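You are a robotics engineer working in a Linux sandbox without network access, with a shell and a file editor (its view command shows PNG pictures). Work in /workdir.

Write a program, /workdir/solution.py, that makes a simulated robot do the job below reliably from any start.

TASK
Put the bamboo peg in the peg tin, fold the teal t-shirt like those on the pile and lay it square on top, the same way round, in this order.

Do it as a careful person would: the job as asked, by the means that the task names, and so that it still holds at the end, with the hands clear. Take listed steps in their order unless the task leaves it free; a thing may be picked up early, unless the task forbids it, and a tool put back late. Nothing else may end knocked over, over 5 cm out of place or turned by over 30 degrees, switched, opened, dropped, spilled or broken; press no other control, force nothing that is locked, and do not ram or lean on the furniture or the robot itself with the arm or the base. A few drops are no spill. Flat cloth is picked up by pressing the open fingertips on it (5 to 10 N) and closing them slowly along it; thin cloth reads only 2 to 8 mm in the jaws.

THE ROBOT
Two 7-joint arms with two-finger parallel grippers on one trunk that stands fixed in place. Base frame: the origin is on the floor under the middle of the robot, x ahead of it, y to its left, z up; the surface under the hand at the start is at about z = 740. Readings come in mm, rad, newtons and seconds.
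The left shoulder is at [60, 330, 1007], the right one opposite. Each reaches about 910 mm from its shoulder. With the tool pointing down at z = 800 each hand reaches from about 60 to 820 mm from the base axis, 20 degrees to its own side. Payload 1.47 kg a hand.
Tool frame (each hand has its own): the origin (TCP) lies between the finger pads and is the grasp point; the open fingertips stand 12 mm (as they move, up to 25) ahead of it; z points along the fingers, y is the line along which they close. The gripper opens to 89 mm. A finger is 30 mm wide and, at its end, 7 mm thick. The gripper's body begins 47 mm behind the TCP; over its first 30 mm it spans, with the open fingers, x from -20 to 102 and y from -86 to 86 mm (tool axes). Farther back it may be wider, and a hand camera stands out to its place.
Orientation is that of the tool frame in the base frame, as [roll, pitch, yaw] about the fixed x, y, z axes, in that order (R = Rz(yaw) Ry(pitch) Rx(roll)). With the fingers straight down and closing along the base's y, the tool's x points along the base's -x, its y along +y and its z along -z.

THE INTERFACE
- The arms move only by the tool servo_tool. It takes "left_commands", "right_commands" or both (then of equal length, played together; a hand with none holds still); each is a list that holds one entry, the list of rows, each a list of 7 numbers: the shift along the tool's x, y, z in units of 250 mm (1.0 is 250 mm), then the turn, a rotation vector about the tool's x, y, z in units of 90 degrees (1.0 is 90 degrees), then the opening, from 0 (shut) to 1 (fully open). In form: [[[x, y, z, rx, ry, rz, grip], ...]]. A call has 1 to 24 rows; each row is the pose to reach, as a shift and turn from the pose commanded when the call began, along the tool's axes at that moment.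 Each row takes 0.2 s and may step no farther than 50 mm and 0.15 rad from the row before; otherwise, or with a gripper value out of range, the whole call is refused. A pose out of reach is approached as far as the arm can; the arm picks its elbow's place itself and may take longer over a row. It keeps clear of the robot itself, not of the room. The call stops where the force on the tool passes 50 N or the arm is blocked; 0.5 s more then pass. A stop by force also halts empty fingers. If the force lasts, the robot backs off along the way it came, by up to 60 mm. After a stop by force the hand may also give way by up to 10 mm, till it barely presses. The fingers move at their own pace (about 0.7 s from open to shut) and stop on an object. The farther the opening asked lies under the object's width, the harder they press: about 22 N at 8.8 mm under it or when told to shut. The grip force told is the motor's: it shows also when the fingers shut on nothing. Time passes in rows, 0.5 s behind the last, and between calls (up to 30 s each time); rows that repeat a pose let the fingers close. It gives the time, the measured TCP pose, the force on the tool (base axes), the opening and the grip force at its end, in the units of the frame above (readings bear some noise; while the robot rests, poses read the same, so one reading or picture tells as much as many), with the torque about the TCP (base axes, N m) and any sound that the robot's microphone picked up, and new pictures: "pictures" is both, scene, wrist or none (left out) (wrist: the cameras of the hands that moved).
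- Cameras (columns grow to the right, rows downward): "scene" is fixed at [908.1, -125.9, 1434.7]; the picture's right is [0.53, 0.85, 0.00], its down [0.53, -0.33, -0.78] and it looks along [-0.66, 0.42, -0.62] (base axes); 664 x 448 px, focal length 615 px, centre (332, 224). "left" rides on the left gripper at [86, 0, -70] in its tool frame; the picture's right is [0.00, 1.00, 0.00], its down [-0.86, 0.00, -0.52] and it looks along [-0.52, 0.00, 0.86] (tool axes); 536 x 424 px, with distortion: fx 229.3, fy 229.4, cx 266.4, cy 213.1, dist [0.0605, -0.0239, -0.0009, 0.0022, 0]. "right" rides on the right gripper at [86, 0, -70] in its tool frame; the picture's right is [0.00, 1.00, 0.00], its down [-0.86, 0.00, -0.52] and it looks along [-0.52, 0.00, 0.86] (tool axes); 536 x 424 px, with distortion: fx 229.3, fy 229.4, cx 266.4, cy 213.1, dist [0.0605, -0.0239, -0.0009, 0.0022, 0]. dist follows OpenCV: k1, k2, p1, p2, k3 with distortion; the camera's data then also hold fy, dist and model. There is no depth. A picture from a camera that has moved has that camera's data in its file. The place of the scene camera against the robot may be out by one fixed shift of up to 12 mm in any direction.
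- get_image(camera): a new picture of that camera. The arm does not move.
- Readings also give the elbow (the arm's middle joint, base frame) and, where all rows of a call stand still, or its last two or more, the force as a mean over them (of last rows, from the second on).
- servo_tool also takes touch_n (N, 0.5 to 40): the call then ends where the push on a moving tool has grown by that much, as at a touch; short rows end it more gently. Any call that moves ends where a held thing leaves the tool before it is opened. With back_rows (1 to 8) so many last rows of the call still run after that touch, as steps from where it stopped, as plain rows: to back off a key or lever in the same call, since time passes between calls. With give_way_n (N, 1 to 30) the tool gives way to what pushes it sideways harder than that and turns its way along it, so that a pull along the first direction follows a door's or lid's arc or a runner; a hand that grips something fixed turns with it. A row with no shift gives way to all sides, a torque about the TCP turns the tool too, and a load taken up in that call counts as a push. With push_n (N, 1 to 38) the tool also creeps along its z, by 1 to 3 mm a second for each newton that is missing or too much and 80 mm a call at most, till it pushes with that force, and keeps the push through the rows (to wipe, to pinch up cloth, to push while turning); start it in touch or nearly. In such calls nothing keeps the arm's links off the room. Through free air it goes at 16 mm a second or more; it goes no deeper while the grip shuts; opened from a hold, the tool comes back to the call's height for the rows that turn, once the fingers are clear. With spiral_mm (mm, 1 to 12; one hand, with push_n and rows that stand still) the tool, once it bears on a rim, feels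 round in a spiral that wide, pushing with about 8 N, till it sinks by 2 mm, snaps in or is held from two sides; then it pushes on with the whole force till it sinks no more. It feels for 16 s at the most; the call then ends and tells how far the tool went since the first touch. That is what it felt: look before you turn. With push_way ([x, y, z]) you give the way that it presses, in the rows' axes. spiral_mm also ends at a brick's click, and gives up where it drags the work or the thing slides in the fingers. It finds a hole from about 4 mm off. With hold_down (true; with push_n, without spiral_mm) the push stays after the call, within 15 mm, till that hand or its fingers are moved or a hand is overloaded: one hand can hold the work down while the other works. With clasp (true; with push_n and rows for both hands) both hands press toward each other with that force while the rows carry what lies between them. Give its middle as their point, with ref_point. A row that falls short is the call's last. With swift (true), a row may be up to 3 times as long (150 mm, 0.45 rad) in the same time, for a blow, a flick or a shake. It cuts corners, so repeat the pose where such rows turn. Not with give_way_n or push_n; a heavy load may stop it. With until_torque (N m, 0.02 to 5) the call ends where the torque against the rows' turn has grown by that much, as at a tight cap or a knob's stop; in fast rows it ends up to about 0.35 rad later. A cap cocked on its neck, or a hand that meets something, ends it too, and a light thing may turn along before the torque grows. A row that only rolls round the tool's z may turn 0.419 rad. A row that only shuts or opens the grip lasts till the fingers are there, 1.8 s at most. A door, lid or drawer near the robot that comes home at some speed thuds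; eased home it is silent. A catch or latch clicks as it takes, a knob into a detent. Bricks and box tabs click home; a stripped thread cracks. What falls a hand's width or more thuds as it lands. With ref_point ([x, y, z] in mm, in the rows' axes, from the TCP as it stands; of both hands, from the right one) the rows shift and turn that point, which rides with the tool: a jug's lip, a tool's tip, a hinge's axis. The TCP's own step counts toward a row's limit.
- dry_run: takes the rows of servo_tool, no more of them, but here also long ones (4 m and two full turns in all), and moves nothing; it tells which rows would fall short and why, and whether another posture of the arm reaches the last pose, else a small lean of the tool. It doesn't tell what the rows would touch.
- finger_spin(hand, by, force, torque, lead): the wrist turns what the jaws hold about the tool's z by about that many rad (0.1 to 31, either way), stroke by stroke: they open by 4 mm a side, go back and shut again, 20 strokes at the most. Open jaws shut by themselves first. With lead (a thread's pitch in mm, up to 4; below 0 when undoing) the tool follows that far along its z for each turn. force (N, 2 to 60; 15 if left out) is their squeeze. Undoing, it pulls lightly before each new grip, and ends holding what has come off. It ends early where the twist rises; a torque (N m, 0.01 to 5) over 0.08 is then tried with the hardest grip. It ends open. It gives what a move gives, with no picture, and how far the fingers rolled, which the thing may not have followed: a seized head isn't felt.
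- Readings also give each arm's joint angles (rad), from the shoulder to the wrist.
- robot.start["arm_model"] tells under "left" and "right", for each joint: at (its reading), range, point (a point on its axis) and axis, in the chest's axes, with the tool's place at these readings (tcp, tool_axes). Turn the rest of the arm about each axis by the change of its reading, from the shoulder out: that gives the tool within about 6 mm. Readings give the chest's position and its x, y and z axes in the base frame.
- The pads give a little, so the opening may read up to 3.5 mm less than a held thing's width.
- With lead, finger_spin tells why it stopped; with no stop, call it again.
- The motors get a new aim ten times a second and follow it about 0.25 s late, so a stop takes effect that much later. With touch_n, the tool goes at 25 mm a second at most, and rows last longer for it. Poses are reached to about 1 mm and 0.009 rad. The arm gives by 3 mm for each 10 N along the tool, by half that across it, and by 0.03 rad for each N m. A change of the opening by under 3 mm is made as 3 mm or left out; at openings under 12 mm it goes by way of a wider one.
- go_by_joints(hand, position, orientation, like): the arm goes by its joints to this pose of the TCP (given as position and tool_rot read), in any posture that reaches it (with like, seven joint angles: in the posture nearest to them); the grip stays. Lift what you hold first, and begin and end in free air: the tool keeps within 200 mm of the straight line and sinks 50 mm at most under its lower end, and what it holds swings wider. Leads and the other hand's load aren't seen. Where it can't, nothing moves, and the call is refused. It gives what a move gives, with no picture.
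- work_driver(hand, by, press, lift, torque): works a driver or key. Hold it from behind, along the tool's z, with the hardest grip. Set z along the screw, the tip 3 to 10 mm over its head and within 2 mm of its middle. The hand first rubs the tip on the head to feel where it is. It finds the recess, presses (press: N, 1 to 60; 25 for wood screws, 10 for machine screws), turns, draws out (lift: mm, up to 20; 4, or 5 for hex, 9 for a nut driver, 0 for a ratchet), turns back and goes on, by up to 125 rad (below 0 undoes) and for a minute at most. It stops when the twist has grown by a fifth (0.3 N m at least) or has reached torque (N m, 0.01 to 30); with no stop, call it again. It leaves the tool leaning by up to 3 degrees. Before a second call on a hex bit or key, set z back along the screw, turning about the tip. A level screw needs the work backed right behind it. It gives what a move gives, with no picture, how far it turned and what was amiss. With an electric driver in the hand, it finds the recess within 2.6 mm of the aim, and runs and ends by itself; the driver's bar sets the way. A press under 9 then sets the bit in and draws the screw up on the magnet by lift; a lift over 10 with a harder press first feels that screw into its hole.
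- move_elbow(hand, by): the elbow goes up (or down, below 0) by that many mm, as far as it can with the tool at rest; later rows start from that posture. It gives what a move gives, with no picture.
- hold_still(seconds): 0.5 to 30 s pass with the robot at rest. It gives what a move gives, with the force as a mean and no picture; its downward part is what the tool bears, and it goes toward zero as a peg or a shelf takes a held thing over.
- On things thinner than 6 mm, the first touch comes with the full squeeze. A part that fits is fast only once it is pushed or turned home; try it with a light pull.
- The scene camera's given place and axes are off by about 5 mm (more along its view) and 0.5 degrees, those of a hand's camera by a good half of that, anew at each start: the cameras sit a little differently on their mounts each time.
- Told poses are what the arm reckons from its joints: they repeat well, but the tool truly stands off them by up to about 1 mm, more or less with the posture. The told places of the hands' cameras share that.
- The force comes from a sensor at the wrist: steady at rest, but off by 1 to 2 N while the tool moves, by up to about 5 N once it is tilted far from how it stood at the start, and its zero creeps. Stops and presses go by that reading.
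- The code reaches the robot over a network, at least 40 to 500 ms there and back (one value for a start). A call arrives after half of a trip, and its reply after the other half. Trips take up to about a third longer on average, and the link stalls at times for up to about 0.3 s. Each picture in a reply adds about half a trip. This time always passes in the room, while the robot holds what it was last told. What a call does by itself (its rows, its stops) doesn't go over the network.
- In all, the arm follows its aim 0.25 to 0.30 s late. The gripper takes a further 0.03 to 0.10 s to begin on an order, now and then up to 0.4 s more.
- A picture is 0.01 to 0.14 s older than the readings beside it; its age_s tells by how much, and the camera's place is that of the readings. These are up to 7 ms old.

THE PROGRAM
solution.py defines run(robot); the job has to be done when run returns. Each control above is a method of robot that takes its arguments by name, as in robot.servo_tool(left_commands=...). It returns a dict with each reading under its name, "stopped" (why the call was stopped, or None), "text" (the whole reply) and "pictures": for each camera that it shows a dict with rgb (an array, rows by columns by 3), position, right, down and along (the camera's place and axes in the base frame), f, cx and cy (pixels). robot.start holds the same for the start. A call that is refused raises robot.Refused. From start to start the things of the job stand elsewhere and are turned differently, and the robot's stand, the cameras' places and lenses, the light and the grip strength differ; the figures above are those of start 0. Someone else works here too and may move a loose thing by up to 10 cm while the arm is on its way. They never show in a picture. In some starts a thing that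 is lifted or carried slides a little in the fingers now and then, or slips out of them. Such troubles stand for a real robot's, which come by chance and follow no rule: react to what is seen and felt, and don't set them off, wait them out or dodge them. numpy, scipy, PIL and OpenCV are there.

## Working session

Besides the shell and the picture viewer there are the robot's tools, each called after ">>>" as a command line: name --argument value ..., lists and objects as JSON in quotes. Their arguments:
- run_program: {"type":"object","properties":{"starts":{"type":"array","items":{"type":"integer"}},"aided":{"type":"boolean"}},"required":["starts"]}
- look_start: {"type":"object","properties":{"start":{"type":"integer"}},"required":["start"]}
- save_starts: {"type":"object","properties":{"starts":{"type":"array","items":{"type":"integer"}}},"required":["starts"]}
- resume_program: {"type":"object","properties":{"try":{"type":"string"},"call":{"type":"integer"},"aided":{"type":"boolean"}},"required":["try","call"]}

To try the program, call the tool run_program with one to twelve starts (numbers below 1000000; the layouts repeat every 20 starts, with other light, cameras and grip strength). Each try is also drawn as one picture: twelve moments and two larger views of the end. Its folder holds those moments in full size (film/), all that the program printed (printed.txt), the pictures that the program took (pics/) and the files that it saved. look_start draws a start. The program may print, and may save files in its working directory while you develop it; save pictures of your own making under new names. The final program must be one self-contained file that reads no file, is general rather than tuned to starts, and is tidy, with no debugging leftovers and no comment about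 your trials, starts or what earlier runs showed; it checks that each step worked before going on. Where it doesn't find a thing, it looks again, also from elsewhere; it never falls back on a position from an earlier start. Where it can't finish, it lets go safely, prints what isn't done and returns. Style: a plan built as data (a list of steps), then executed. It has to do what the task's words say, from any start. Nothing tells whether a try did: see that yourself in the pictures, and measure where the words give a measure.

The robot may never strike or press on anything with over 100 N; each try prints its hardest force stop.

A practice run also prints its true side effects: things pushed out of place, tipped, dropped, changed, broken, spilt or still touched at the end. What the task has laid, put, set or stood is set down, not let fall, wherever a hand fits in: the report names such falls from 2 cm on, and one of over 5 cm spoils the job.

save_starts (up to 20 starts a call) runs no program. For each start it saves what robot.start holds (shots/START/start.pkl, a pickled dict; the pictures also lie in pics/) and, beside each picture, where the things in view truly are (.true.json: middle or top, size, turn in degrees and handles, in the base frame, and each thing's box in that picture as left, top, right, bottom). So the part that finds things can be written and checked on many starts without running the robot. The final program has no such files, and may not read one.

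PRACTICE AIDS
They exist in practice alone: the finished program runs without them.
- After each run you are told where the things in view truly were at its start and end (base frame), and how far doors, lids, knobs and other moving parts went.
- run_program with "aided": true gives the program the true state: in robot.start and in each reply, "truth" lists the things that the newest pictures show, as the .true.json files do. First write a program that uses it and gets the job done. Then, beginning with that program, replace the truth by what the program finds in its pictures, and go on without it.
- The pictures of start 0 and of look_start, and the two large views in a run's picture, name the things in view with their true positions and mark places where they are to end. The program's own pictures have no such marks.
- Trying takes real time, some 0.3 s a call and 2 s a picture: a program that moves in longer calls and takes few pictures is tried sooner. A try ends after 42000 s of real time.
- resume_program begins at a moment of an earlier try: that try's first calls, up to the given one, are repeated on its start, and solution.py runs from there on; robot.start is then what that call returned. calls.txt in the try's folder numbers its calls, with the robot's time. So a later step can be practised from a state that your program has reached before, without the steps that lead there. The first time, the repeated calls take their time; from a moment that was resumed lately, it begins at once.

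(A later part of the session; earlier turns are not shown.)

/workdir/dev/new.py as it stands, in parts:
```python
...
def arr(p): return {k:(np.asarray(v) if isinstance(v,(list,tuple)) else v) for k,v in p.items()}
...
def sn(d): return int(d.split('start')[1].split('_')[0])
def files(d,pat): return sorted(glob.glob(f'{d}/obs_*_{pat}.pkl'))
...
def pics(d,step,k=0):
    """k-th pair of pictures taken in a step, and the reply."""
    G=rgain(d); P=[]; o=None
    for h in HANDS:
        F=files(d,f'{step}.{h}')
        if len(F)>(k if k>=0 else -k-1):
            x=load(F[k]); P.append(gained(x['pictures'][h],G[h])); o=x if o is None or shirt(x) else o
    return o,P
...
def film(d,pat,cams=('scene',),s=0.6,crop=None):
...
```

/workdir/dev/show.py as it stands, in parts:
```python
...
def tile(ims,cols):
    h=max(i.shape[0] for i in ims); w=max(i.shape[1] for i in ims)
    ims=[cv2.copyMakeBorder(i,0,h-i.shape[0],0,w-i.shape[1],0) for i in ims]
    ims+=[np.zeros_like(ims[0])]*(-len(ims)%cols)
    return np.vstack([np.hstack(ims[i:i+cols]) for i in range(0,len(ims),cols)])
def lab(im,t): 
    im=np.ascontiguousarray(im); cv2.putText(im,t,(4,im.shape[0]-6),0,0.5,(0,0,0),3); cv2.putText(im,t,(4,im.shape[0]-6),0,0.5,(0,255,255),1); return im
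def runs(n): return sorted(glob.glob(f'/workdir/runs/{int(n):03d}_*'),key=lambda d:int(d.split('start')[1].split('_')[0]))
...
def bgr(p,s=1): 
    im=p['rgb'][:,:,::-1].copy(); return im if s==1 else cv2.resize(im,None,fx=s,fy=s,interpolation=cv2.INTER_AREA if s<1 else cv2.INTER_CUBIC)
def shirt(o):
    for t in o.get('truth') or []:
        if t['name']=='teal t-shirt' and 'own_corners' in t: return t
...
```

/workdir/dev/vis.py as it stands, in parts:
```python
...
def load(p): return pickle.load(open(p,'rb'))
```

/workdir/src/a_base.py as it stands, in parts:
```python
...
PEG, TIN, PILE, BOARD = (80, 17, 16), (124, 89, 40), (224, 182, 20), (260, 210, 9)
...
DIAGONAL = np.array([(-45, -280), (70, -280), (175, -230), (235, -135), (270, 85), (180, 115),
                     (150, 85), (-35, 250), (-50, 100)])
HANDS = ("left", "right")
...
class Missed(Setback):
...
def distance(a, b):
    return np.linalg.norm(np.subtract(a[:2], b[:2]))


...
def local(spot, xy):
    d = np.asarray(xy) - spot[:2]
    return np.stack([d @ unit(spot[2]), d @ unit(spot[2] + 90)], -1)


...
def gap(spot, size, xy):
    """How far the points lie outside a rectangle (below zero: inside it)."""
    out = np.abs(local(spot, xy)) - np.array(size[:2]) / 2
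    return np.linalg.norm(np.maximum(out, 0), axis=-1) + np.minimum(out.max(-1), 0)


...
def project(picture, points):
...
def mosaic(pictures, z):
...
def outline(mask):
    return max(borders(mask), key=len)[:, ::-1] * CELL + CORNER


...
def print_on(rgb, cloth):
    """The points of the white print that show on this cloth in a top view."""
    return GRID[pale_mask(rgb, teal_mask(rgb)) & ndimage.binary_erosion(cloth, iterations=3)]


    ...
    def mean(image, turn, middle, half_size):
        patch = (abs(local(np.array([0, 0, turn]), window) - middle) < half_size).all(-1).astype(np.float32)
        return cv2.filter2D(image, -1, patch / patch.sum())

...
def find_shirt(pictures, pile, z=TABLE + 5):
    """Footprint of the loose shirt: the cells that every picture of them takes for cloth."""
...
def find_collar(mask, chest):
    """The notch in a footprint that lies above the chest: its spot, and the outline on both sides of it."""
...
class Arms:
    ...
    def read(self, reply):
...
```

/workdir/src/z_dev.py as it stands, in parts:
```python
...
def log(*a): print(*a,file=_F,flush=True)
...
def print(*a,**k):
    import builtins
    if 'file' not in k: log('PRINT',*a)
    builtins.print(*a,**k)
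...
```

View /workdir/v/a.jpg

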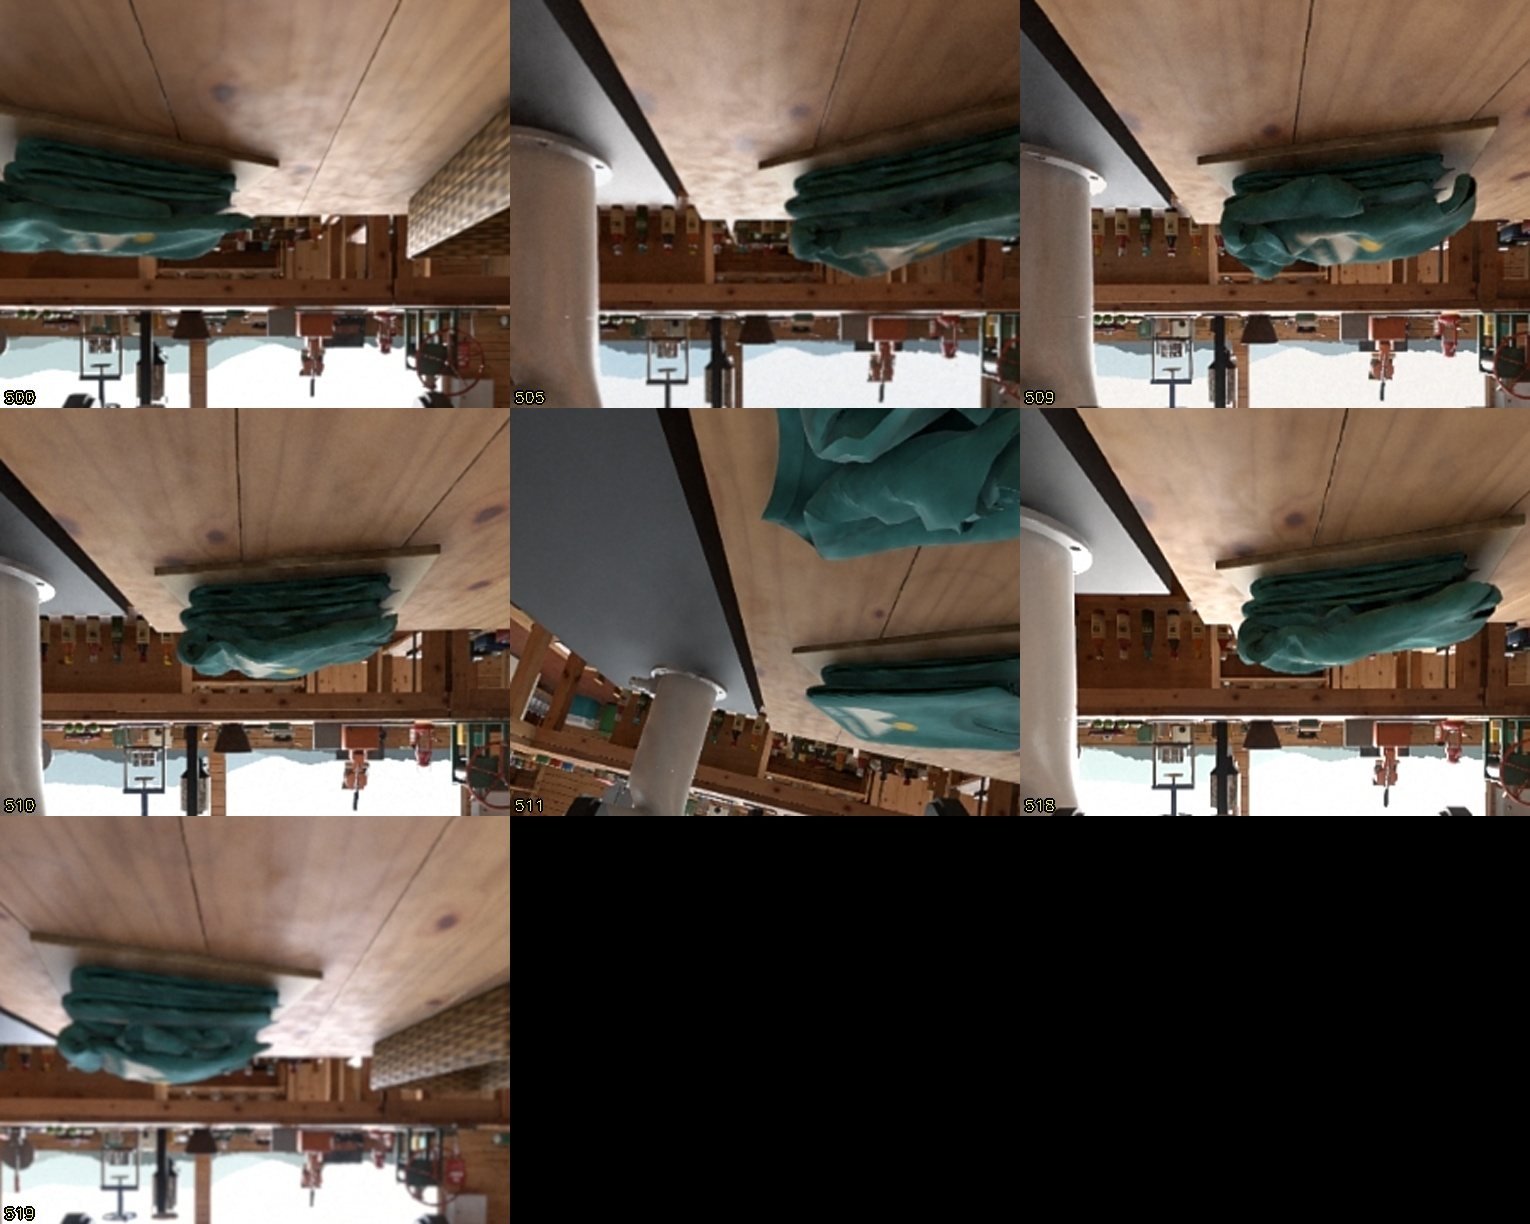

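```bash
cd /workdir; cat > /tmp/a.py <<'E'
exec(open('dev/new.py').read())
for d in runs(16)+runs(15)+runs(14):
    last={}
    for f in sorted(glob.glob(d+'/obs_*.pkl')):
        o=load(f)
        for t in [t for t in o.get('truth') or [] if ('board' in t['name'] or t['name']=='peg tin') and 'centre' in t]:
            c=np.array(t['centre']); k=(t['name'])
            if k in last and np.linalg.norm(c-last[k][0])>3: print(sn(d),k,(c-last[k][0]).round(),'between',last[k][1][4:],os.path.basename(f)[4:],'was',last[k][0],t['yaw'])
            last[k]=(c,os.path.basename(f))
ims=[]
for n in (504,505,511):
    d=f'runs/016_start{n}'; ims+=film(d,'lay_face_down.pinch',('scene','right'),0.75)[:2]
    os.system(f"grep 'lay_face_down.\(pinch\|feel\)' {d}/log.txt | grep -v obs | cut -c1-250")
ims+=film('runs/016_start503','put_peg_in_tin.left',('left',),0.75)[-4:]
cv2.imwrite('v/a.jpg',tile(ims,4))
E
python3 /tmp/a.py 2>&1 | tail -40; grep -i "side eff\|touch\|blocked" runs/016_start513/*.txt | head -5 | cut -c1-400; ls runs/016_start513 | head -40
```

```text
/tmp/a.py:13: SyntaxWarning: invalid escape sequence '\('
  os.system(f"grep 'lay_face_down.\(pinch\|feel\)' {d}/log.txt | grep -v obs | cut -c1-250")
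55 [lay_face_down.pinch] t=109 wall=1480 l:[509, 100, 826] F[0.0, 0.2, 0.6] w40.0 j[0.2 2.1 1.4] r:[340, -94, 825] F[0.1, -0.1, 0.1] w40.4 j[0.8 2.6 2.6] 
56 [lay_face_down.feel_down] t=112 wall=1511 l:[510, 100, 770] F[0.1, 0.7, 0.7] w40.0 j[0.2 2.1 1.5] r:[340, -91, 772] F[-0.9, -0.8, 4.8] w40.4 j[0.8 2.6 2.9] 
57 [lay_face_down.pinch] t=115 wall=1602 l:[497, 108, 768] F[1.3, -1.2, 5.8] w4.4 j[0.2 2.2 1.5] r:[335, -80, 773] F[10.4, -8.2, 23.6] w5.2 j[0.8 2.6 3. ] 
48 [lay_face_down.pinch] t=106 wall=1256 l:[600, 1, 826] F[-0.1, -0.1, 0.1] w39.6 j[0.  1.5 1.7] r:[468, -226, 826] F[0.1, 0.4, 0.2] w40.3 j[-0.   2.4  2.1] 
49 [lay_face_down.feel_down] t=109 wall=1303 l:[599, 0, 769] F[-0.3, -0.1, -0.2] w39.6 j[0.  1.5 1.7] r:[472, -227, 772] F[-0.4, -1.2, 5.3] w40.7 j[-0.   2.4  2.1] 
50 [lay_face_down.pinch] t=112 wall=1453 l:[583, 7, 767] F[0.6, -0.6, 2.8] w4.0 j[0.  1.6 1.7] r:[459, -215, 774] F[2.0, 0.1, 19.1] w2.2 j[-0.   2.5  2.1] 
48 [lay_face_down.pinch] t=95 wall=1055 l:[593, 183, 826] F[0.4, 0.0, 0.3] w40.0 j[-0.1  1.9  1.2] r:[446, -26, 826] F[0.0, -0.4, 0.2] w39.5 j[-0.2  2.1  2.6] 
49 [lay_face_down.feel_down] t=98 wall=1101 l:[593, 183, 770] F[0.0, 0.0, 0.3] w40.0 j[-0.1  1.9  1.2] r:[448, -25, 773] F[-1.1, -3.1, 5.7] w40.0 j[-0.2  2.2  2.5] 
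50 [lay_face_down.pinch] t=101 wall=1196 l:[580, 193, 767] F[1.0, -1.3, 4.6] w3.9 j[-0.1  2.   1.2] r:[440, -13, 774] F[7.5, -2.5, 17.6] w2.1 j[-0.2  2.2  2.6] 
504 shirt board [-23.  14.   0.] between 019_spread_along_diagonal.carry.pkl 022_lay_face_down.pinch.pkl was [ 433. -203.  744.] -81.0
504 shirt board [-3.  2.  0.] between 022_lay_face_down.pinch.pkl 025_lay_face_down.carry.pkl was [ 410. -189.  744.] -80.0
505 shirt board [-17.  11.   0.] between 015_spread_along_diagonal.carry.pkl 018_lay_face_down.pinch.pkl was [ 449. -375.  744.] -59.0
511 shirt board [-12.  15.   0.] between 016_spread_along_diagonal.carry.pkl 019_lay_face_down.pinch.pkl was [ 415. -181.  744.] -60.0
511 shirt board [-4.  0.  0.] between 019_lay_face_down.pinch.pkl 022_lay_face_down.carry.pkl was [ 403. -166.  744.] -59.0
runs/016_start513/log.txt:44 [catch_hanging_corner.move] t=70 wall=720 l:[479, 284, 982] F[-1.5, -0.1, 2.1] w70.8 j[-0.5  2.1  0.6] r:[430, -35, 1474] F[0.7, -0.5, -1.0] w4.8 j[ 0.   1.4 -1.2] STOP stopped in row 4 (left hand): the arm was blocked (hand on something outside); the command
runs/016_start513/log.txt:PRINT Could not catch the opposite corner: stopped in row 4 (left hand): the arm was blocked (hand on something outside); the commanded pose is now the measured one
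runs/016_start513/log.txt:46 [let_go.move] t=74 wall=806 l:[479, 291, 1004] F[-1.0, -0.2, 2.0] w88.8 j[-0.5  2.1  0.5] r:[429, -35, 1474] F[0.8, 0.0, -0.8] w4.8 j[ 0.   1.4 -1.2] STOP stopped in row 4 (left hand): the arm was blocked; the commanded pose is now the measured 
runs/016_start513/log.txt:47 [let_go.joints] t=74 wall=840 l:[472, 291, 1002] F[-1.2, 0.1, 1.9] w88.8 j[-0.5  2.1  0.5] r:[430, -35, 1474] F[0.8, -0.1, -1.2] w4.8 j[ 0.   1.4 -1.2] STOP stopped (left hand): the arm was blocked (hand on something outside); the commanded pose i
runs/016_start513/printed.txt:Could not catch the opposite corner: stopped in row 4 (left hand): the arm was blocked (hand on something outside); the commanded pose is now the measured one
calls.txt
film
film.png
log.txt
obs_000_find_things.left.pkl
obs_001_find_things.right.pkl
obs_002_find_things.left.pkl
obs_003_find_things.right.pkl
obs_004_put_peg_in_tin.left.pkl
obs_005_put_peg_in_tin.right.pkl
obs_006_put_peg_in_tin.left.pkl
obs_007_put_peg_in_tin.left.pkl
obs_008_put_peg_in_tin.left.pkl
obs_009_lift_by_loose_end.left.pkl
obs_010_lift_by_loose_end.right.pkl
obs_011_lift_by_loose_end.right.pkl
obs_012_catch_hanging_corner.left.pkl
obs_013_catch_hanging_corner.left.pkl
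obs_014_catch_hanging_corner.left.pkl
obs_015_catch_hanging_corner.left.pkl
pics
printed.txt
solution.py
```

View /workdir/v/a.jpg

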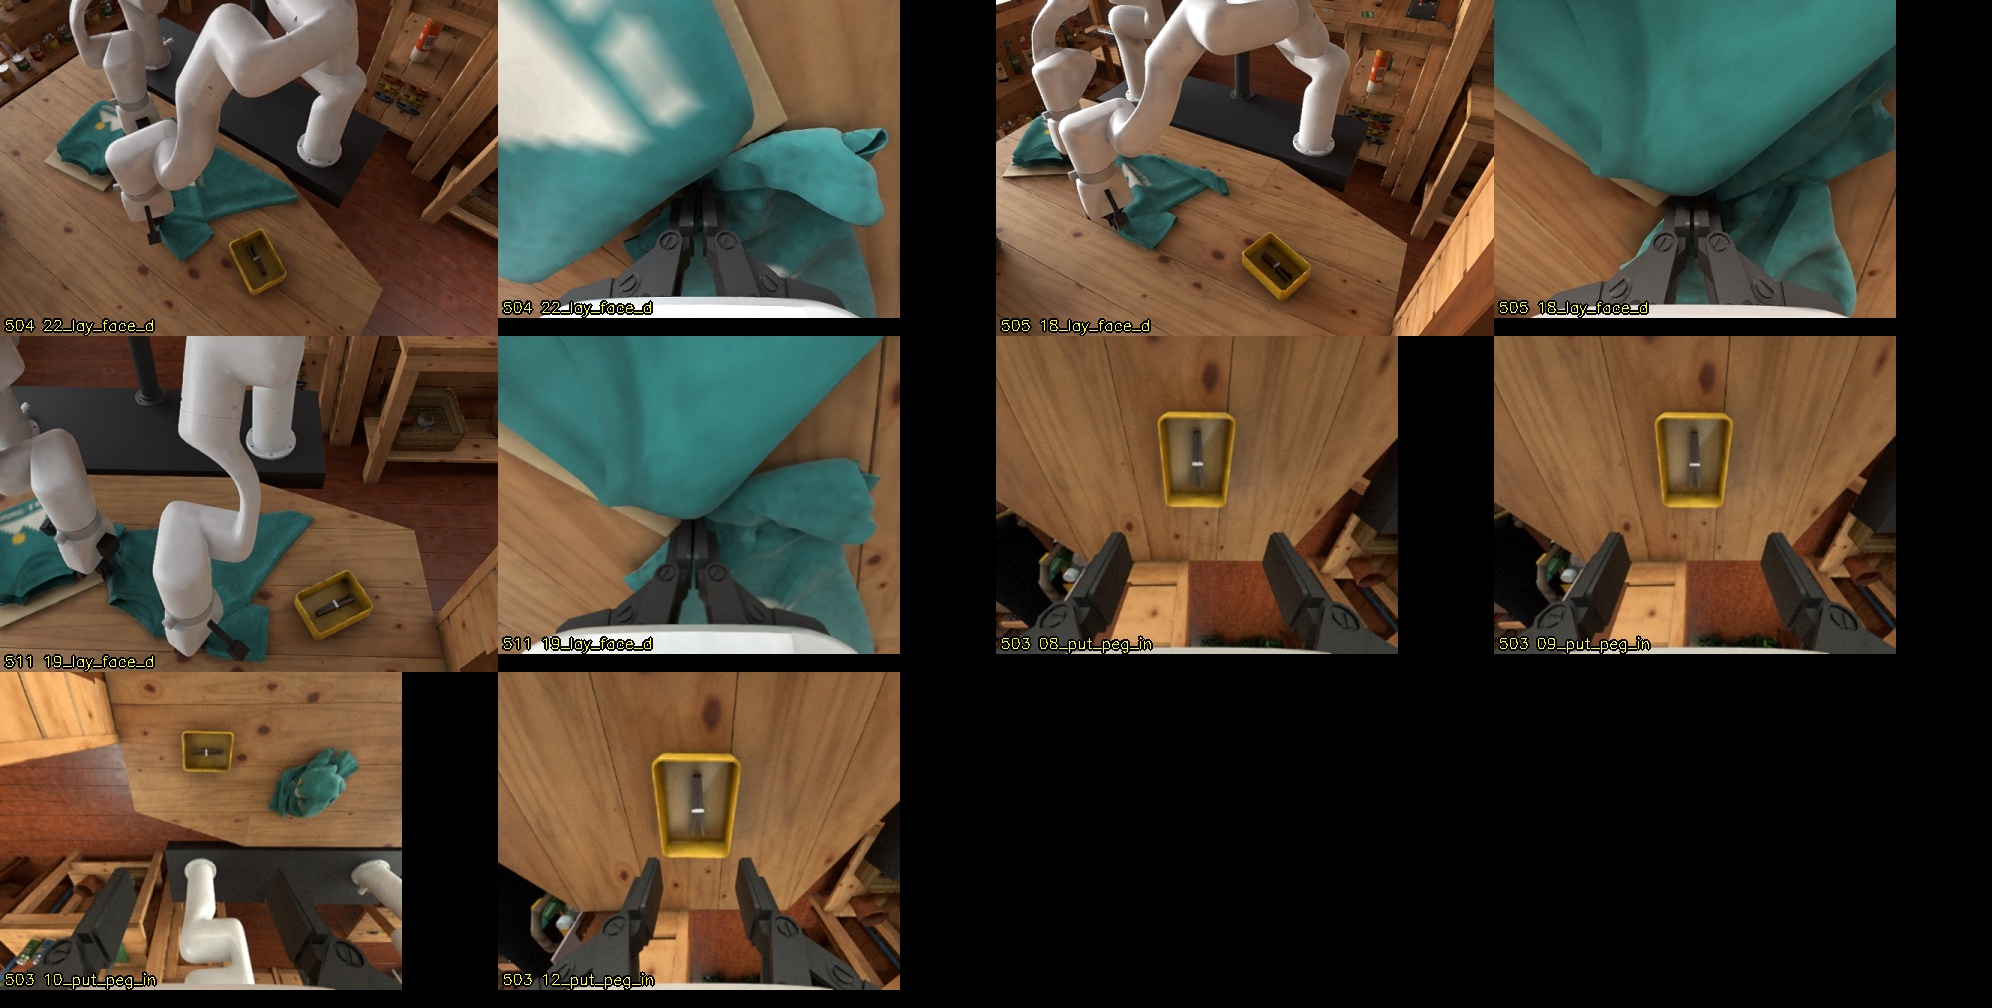

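```bash
cd /workdir; cat > /tmp/a.py <<'E'
exec(open('dev/new.py').read())
d='runs/016_start513'
ims=[cv2.imread(f) for f in sorted(glob.glob(d+'/film/*'))[-3:-1]]
print(sorted(glob.glob(d+'/film/*')))
ims+=[bgr(load(files(d,'find_things.left')[0])['pictures']['left'])]
cv2.imwrite('v/a.jpg',tile(ims,3))
o=load(files(d,'find_things.left')[0]); print([(t['name'],t.get('centre'),t.get('size')) for t in o['truth']])
# footprints of D in its own frame
import re
im=np.zeros((420,700,3),'u1')
for d in runs(15)+runs(16):
    o,P=pics(d,'find_shoulders')
    if not P: continue
    L=[l for l in open(d+'/log.txt') if '  spot' in l]
    sp=np.array(re.findall(r'-?\d+\.?\d*',L[0].split(']')[0]),float)
    pile=np.array(re.findall(r'-?\d+\.?\d*',[l for l in open(d+'/log.txt') if 'find_pile [' in l][0].split('find_pile')[1]),float)
    m=find_shirt(P,pile); e=local(sp,outline(m)); col,sides=find_collar(m,print_on(mosaic(P,745)[0],m).mean(0)) if len(print_on(mosaic(P,745)[0],m)) else (None,None)
    f=lambda st:np.c_[350-st[:,1],320-st[:,0]].astype(np.int32)
    cv2.polylines(im,[f(e)],True,(120,120,120))
    g=None
    if col is not None:
        g=np.array([s[43] for s in sides])
        for q in f(local(sp,g)): cv2.circle(im,tuple(q.tolist()),3,(0,0,255),-1)
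    print(sn(d),L[0].strip(),None if g is None else (local(sp,g).round().tolist(),gap(pile,BOARD,g).round()))
cv2.polylines(im,[f(DIAGONAL)],True,(0,255,255)); cv2.imwrite('v/b.jpg',im)
E
python3 /tmp/a.py 2>&1 | tail -40
```

```text
['runs/016_start513/film/00_0s.png', 'runs/016_start513/film/01_8s.png', 'runs/016_start513/film/02_17s.png', 'runs/016_start513/film/03_30s.png', 'runs/016_start513/film/04_39s.png', 'runs/016_start513/film/05_45s.png', 'runs/016_start513/film/06_51s.png', 'runs/016_start513/film/07_60s.png', 'runs/016_start513/film/08_66s.png', 'runs/016_start513/film/09_80s.png', 'runs/016_start513/film/10_86s.png', 'runs/016_start513/film/11_89s.png']
[('bamboo peg', [320.0, 298.0, 748.0], [80.0, 18.0, 16.0]), ('peg tin', None, [114.0, 80.0]), ('teal t-shirt', [403.0, 14.0, 772.0], None), ('peg tin', [433.0, 271.0, 760.0], [125.0, 90.0, 40.0])]
400 spot [370.  80.   0.] tin 136.0 board 30.0 ([[234.0, -59.0], [101.0, -276.0]], array([346.,  93.]))
403 spot [370.  50.   0.] tin 47.0 board 94.0 ([[232.0, -29.0], [114.0, -259.0]], array([413., 154.]))
404 spot [270. 180.  -5.] tin 25.0 board 11.0 ([[254.0, -55.0], [88.0, -259.0]], array([177.,  26.]))
405 spot [370.  50.   0.] tin 125.0 board 23.0 ([[252.0, -52.0], [84.0, -246.0]], array([244.,  50.]))
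409 spot [370.  70.   0.] tin 124.0 board 24.0 ([[223.0, -25.0], [85.0, -233.0]], array([292.,  65.]))
410 spot [370.  50.   0.] tin 64.0 board 37.0 None
411 spot [350. 240.   0.] tin 34.0 board 23.0 ([[247.0, -47.0], [96.0, -255.0]], array([251.,  35.]))
413 spot [310.  20.   0.] tin 34.0 board 23.0 ([[244.0, -47.0], [95.0, -254.0]], array([254.,  36.]))
416 spot [370. 110.   0.] tin 65.0 board 32.0 ([[235.0, -22.0], [88.0, -230.0]], array([369., 123.]))
417 spot [370.  60.   0.] tin 50.0 board 33.0 ([[237.0, -54.0], [85.0, -262.0]], array([289.,  47.]))
418 spot [370.  50.   0.] tin 73.0 board 64.0 ([[236.0, -31.0], [101.0, -251.0]], array([334.,  85.]))
419 spot [270. 200. -10.] tin 16.0 board -8.0 ([[250.0, -38.0], [82.0, -230.0]], array([233.,  27.]))
500 spot [370.  90.   0.] tin 133.0 board 30.0 ([[246.0, -41.0], [99.0, -258.0]], array([371., 112.]))
504 spot [270. 180.  -5.] tin 24.0 board 12.0 ([[250.0, -62.0], [97.0, -267.0]], array([172.,  17.]))
505 spot [370.  50.   0.] tin 126.0 board 23.0 ([[233.0, -53.0], [105.0, -278.0]], array([233.,  11.]))
509 spot [370.  70.   0.] tin 128.0 board 25.0 ([[247.0, -49.0], [88.0, -253.0]], array([284.,  45.]))
510 spot [370.  50.   0.] tin 62.0 board 33.0 ([[254.0, -50.0], [102.0, -262.0]], array([291.,  43.]))
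511 spot [350. 240.   0.] tin 30.0 board 18.0 ([[248.0, -59.0], [101.0, -268.0]], array([239.,  17.]))
516 spot [370. 110.   0.] tin 63.0 board 26.0 ([[233.0, -62.0], [101.0, -274.0]], array([331.,  84.]))
517 spot [370.  60.   0.] tin 48.0 board 32.0 ([[234.0, -66.0], [92.0, -274.0]], array([276.,  34.]))
518 spot [370.  50.   0.] tin 73.0 board 65.0 ([[252.0, -64.0], [91.0, -267.0]], array([313.,  72.]))
519 spot [270. 210. -15.] tin 11.0 board -1.0 ([[264.0, -61.0], [94.0, -257.0]], array([193.,  26.]))
```

View /workdir/v/a.jpg

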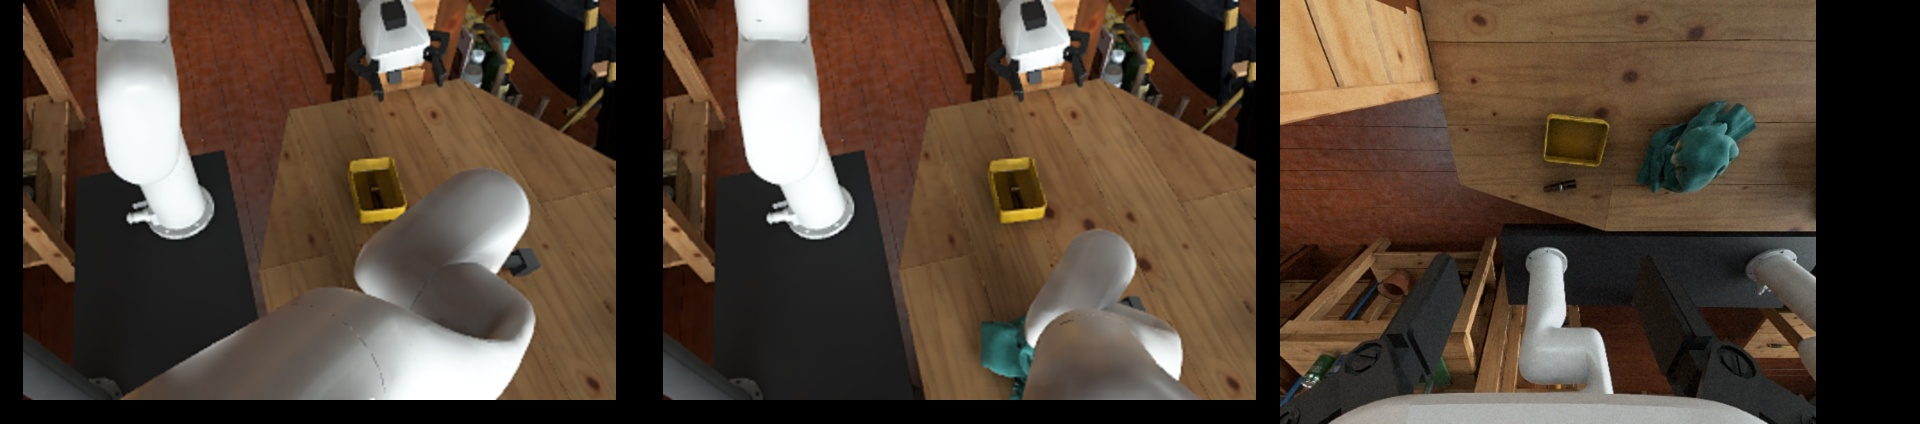

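View /workdir/v/b.jpg

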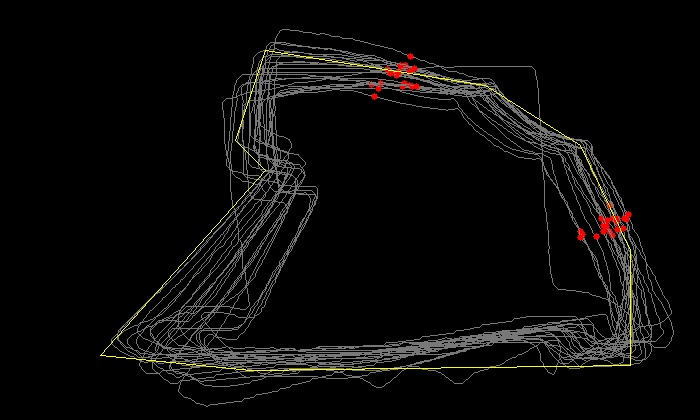

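```bash
cd /workdir; cat > /tmp/a.py <<'E'
exec(open('dev/new.py').read())
ims=[]
for n in (500,505,519,509):
    d=f'runs/016_start{n}'
    for f in files(d,'lay_face_down.carry'):
        o=load(f); t=shirt(o)
        print(n,os.path.basename(f)[4:7],np.round(o['left_position']),np.round(o['right_position']),np.array(t['own_corners']+[t['neck']]).astype(int).tolist() if t else None)
    F=files(d,'lay_face_down.carry')
    ims+=[lab(bgr(load(F[-3])['pictures']['scene'])[:380,80:560],str(n)),lab(bgr(load(F[-2])['pictures']['scene'])[:380,80:560],str(n)),lab(bgr(load(F[-1])['pictures']['scene'])[:380,80:560],str(n))]
cv2.imwrite('v/a.jpg',tile(ims,3))
E
python3 /tmp/a.py 2>&1 | tail -40
```

```text
500 020 [ 725.  144. 1185.] [ 727. -119. 1182.] [[703, 186, 793], [719, -110, 789], [766, -188, 1085], [691, 175, 1097], [758, 3, 1183]]
500 021 [292. 142. 774.] [ 291. -118.  775.] [[664, 162, 745], [650, -140, 742], [376, -183, 755], [343, 174, 741], [306, 2, 776]]
Traceback (most recent call last):
  File "/tmp/a.py", line 9, in <module>
    ims+=[lab(bgr(load(F[-3])['pictures']['scene'])[:380,80:560],str(n)),lab(bgr(load(F[-2])['pictures']['scene'])[:380,80:560],str(n)),lab(bgr(load(F[-1])['pictures']['scene'])[:380,80:560],str(n))]
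                       ~^^^^
IndexError: list index out of range
```

View /workdir/v/a.jpg

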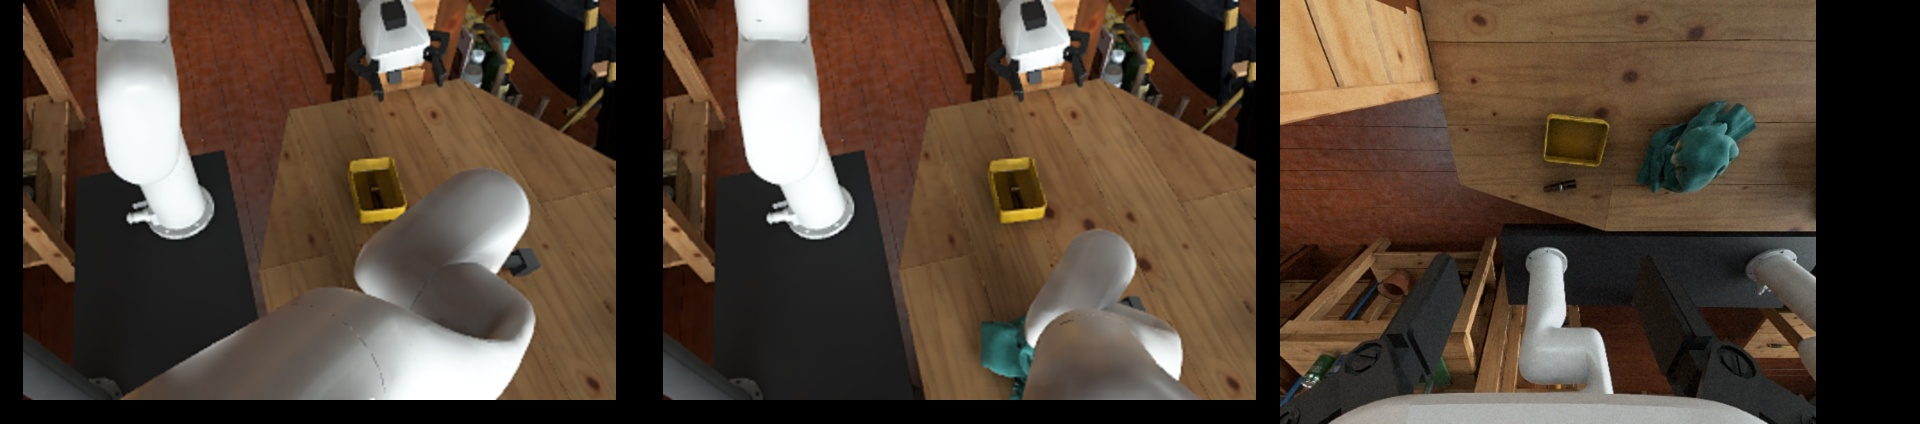

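```bash
cd /workdir; cat > /tmp/a.py <<'E'
exec(open('dev/new.py').read())
ims=[]
for d in runs(15)+runs(16):
    F=files(d,'lay_face_down.carry')
    if len(F)<2: continue
    r=[]
    for f in F[-2:]:
        o=load(f); t=shirt(o); L,R=np.array(o['left_position']),np.array(o['right_position'])
        if t: r.append(((np.array(t['own_corners'][3])-L).round().astype(int).tolist(),(np.array(t['own_corners'][2])-R).round().astype(int).tolist()))
    o,P=pics(d,'find_outline'); t=shirt(o)
    print(sn(d),round(distance(L,R)),r,'after',(np.array(t['own_corners'][3])-L).round().astype(int).tolist(),(np.array(t['own_corners'][2])-R).round().astype(int).tolist())
    if sn(d) in (500,505,519):
        ims+=[lab(bgr(load(F[-2])['pictures']['scene'])[:400,80:560],str(sn(d))),lab(bgr(load(F[-1])['pictures']['left'])[:400,28:508],'left'),lab(bgr(load(F[-1])['pictures']['right'])[:400,28:508],'right')]
cv2.imwrite('v/d.jpg',tile(ims,3))
E
python3 /tmp/a.py 2>&1 | tail -40
```

```text
400 181 [([83, 33, -138], [-17, -27, -157]), ([132, -4, -18], [120, -38, -24])] after [131, -4, -18] [118, -39, -24]
403 230 [([0, 77, -110], [-19, -28, -126]), ([67, 29, -34], [77, -33, -32])] after [65, 27, -34] [77, -34, -32]
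404 229 [([-24, 70, -99], [-3, -40, -124]), ([60, 46, -33], [64, -38, -34])] after [52, 30, -33] [64, -39, -34]
405 282 [([-24, 55, -73], [38, -48, -89]), ([60, 33, -33], [63, -60, -20])] after [60, 33, -33] [64, -60, -21]
409 220 [([25, 64, -111], [0, -69, -115]), ([100, 53, -21], [99, -58, -28])] after [101, 55, -21] [94, -62, -30]
411 171 [([70, 48, -135], [-5, -34, -154]), ([132, 31, -10], [130, -43, -16])] after [126, 32, -10] [126, -44, -16]
413 276 [([-26, 43, -75], [-22, -15, -102]), ([44, 11, -32], [54, -18, -33])] after [36, -4, -32] [40, -9, -33]
416 230 [([67, 73, -99], [2, -61, -123]), ([77, 62, -33], [95, -34, -22])] after [76, 63, -33] [95, -34, -23]
417 202 [([22, 75, -123], [-20, -37, -128]), ([76, 66, -34], [81, -42, -28])] after [75, 66, -34] [79, -42, -28]
418 257 [([-2, 76, -90], [-2, -65, -102]), ([60, 43, -33], [74, -61, -17])] after [59, 42, -33] [70, -60, -18]
419 198 [([-26, 58, -120], [-5, -39, -124]), ([60, 52, -34], [83, -13, -22])] after [60, 52, -34] [84, -13, -22]
500 260 [([-34, 31, -88], [39, -69, -97]), ([51, 32, -33], [85, -65, -20])] after [51, 32, -33] [83, -67, -20]
504 244 [([-1, 73, -106], [1, -34, -120]), ([52, 50, -33], [88, -24, -21])] after [35, 35, -33] [68, -30, -21]
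505 252 [([70, 64, -85], [3, -58, -124]), ([93, 49, -20], [88, -26, -30])] after [78, 45, -21] [87, -27, -31]
509 254 [([-38, 48, -95], [-8, -44, -119]), ([66, 39, -34], [68, -53, -26])] after [66, 39, -34] [59, -54, -26]
510 152 [([63, 26, -34], [65, -62, -20]), ([52, 54, -43], [20, -94, -32])] after [52, 54, -43] [22, -95, -30]
511 250 [([1, 60, -105], [-19, -16, -127]), ([67, 32, -32], [91, -3, -32])] after [46, 17, -32] [78, 8, -32]
516 142 [([54, 31, -30], [71, 1, -34]), ([45, 58, -40], [66, -44, -43])] after [45, 61, -39] [66, -43, -43]
517 144 [([54, 51, -35], [73, -6, -24]), ([35, 89, -43], [55, -39, -32])] after [39, 92, -43] [55, -39, -34]
518 259 [([-7, 74, -82], [17, -61, -104]), ([65, 44, -33], [72, -65, -19])] after [65, 44, -33] [46, -69, -22]
519 253 [([28, 85, -84], [25, -55, -104]), ([61, 50, -32], [85, -58, -20])] after [50, 48, -32] [49, -52, -18]
```

View /workdir/v/d.jpg

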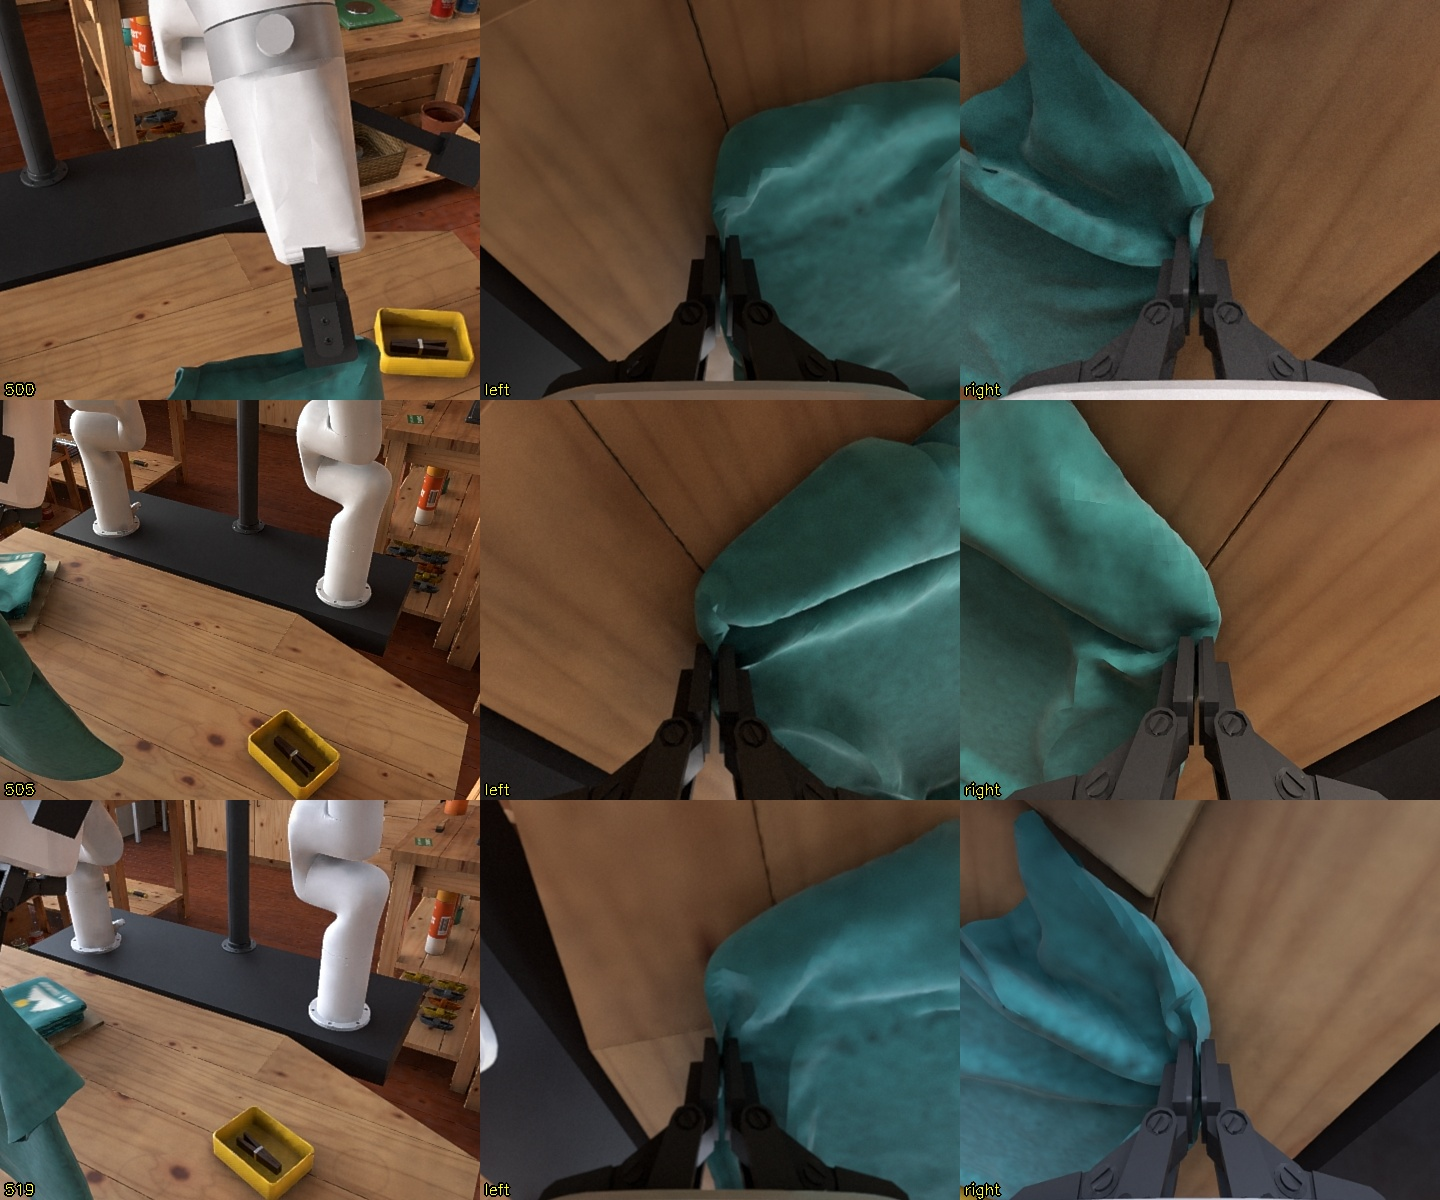

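```bash
cd /workdir; cat > /tmp/a.py <<'E'
exec(open('dev/new.py').read())
ims=[]
for b,n in ((15,403),(15,405),(15,418),(16,500),(16,510)):
    d=f'runs/0{b}_start{n}'
    o=load(files(d,'fold_in_half.pinch')[0]); p=o['pictures']['scene']; t=shirt(o)
    u,v=project(arr(p),[t['centre']]); u,v=int(np.clip(u[0],130,530)),int(np.clip(v[0],100,348))
    o2=load(files(d,'fold_left_side.carry')[-1]); o3=load(files(d,'fold_right_side.carry')[-1])
    ims+=[lab(cv2.resize(bgr(o2['pictures']['right'])[:400],None,fx=.7,fy=.7),f'{n} left fold, cuff hand'),lab(cv2.resize(bgr(o3['pictures']['left'])[:400],None,fx=.7,fy=.7),'right fold, cuff hand')]
    for h in HANDS: ims.append(lab(cv2.resize(bgr(load(files(d,'find_hem.'+h)[0])['pictures'][h])[10:240,(210 if h=='left' else 26):(510 if h=='left' else 326)],None,fx=1.22,fy=1.22,interpolation=cv2.INTER_CUBIC),h))
cv2.imwrite('v/d.jpg',tile(ims,4))
E
python3 /tmp/a.py 2>&1 | tail -40
```

```text
Traceback (most recent call last):
  File "/tmp/a.py", line 6, in <module>
    u,v=project(arr(p),[t['centre']]); u,v=int(np.clip(u[0],130,530)),int(np.clip(v[0],100,348))
        ~~~~~~~^^^^^^^^^^^^^^^^^^^^^^
  File "<string>", line 113, in project
KeyError: 'dist'
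```

View /workdir/v/d.jpg

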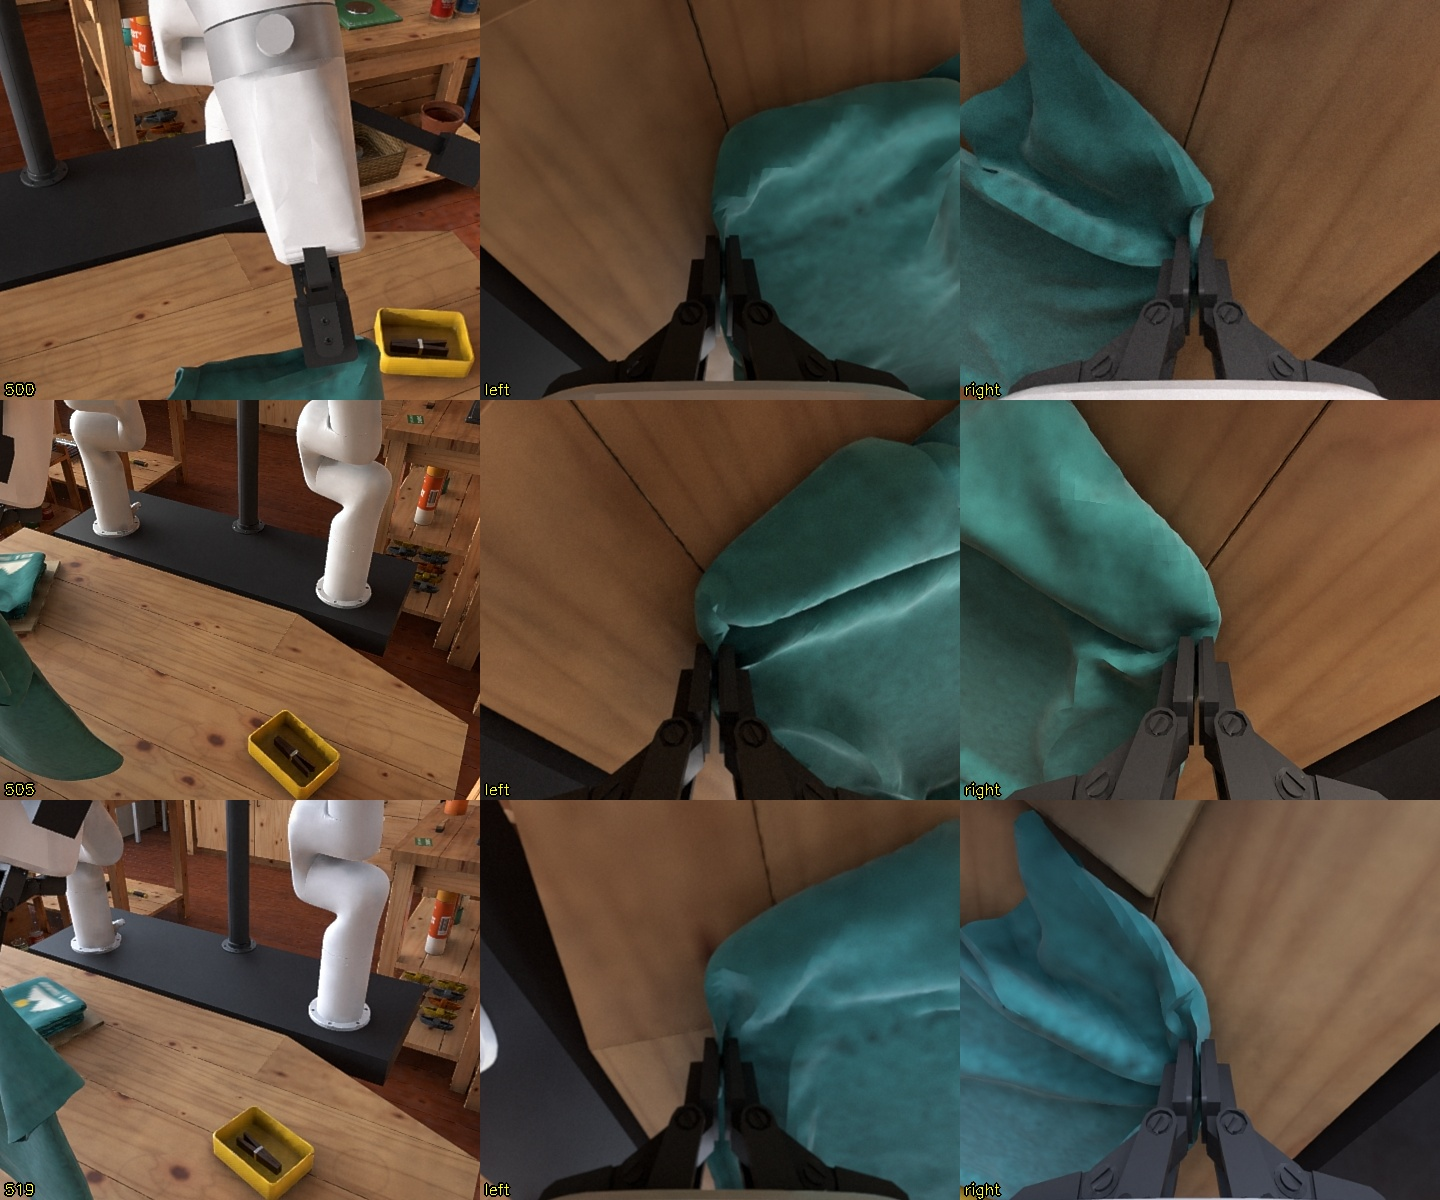

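```bash
cd /workdir; sed -i "/u,v=project/d" /tmp/a.py; python3 /tmp/a.py 2>&1 | tail -5
```

```text
(no output)
```

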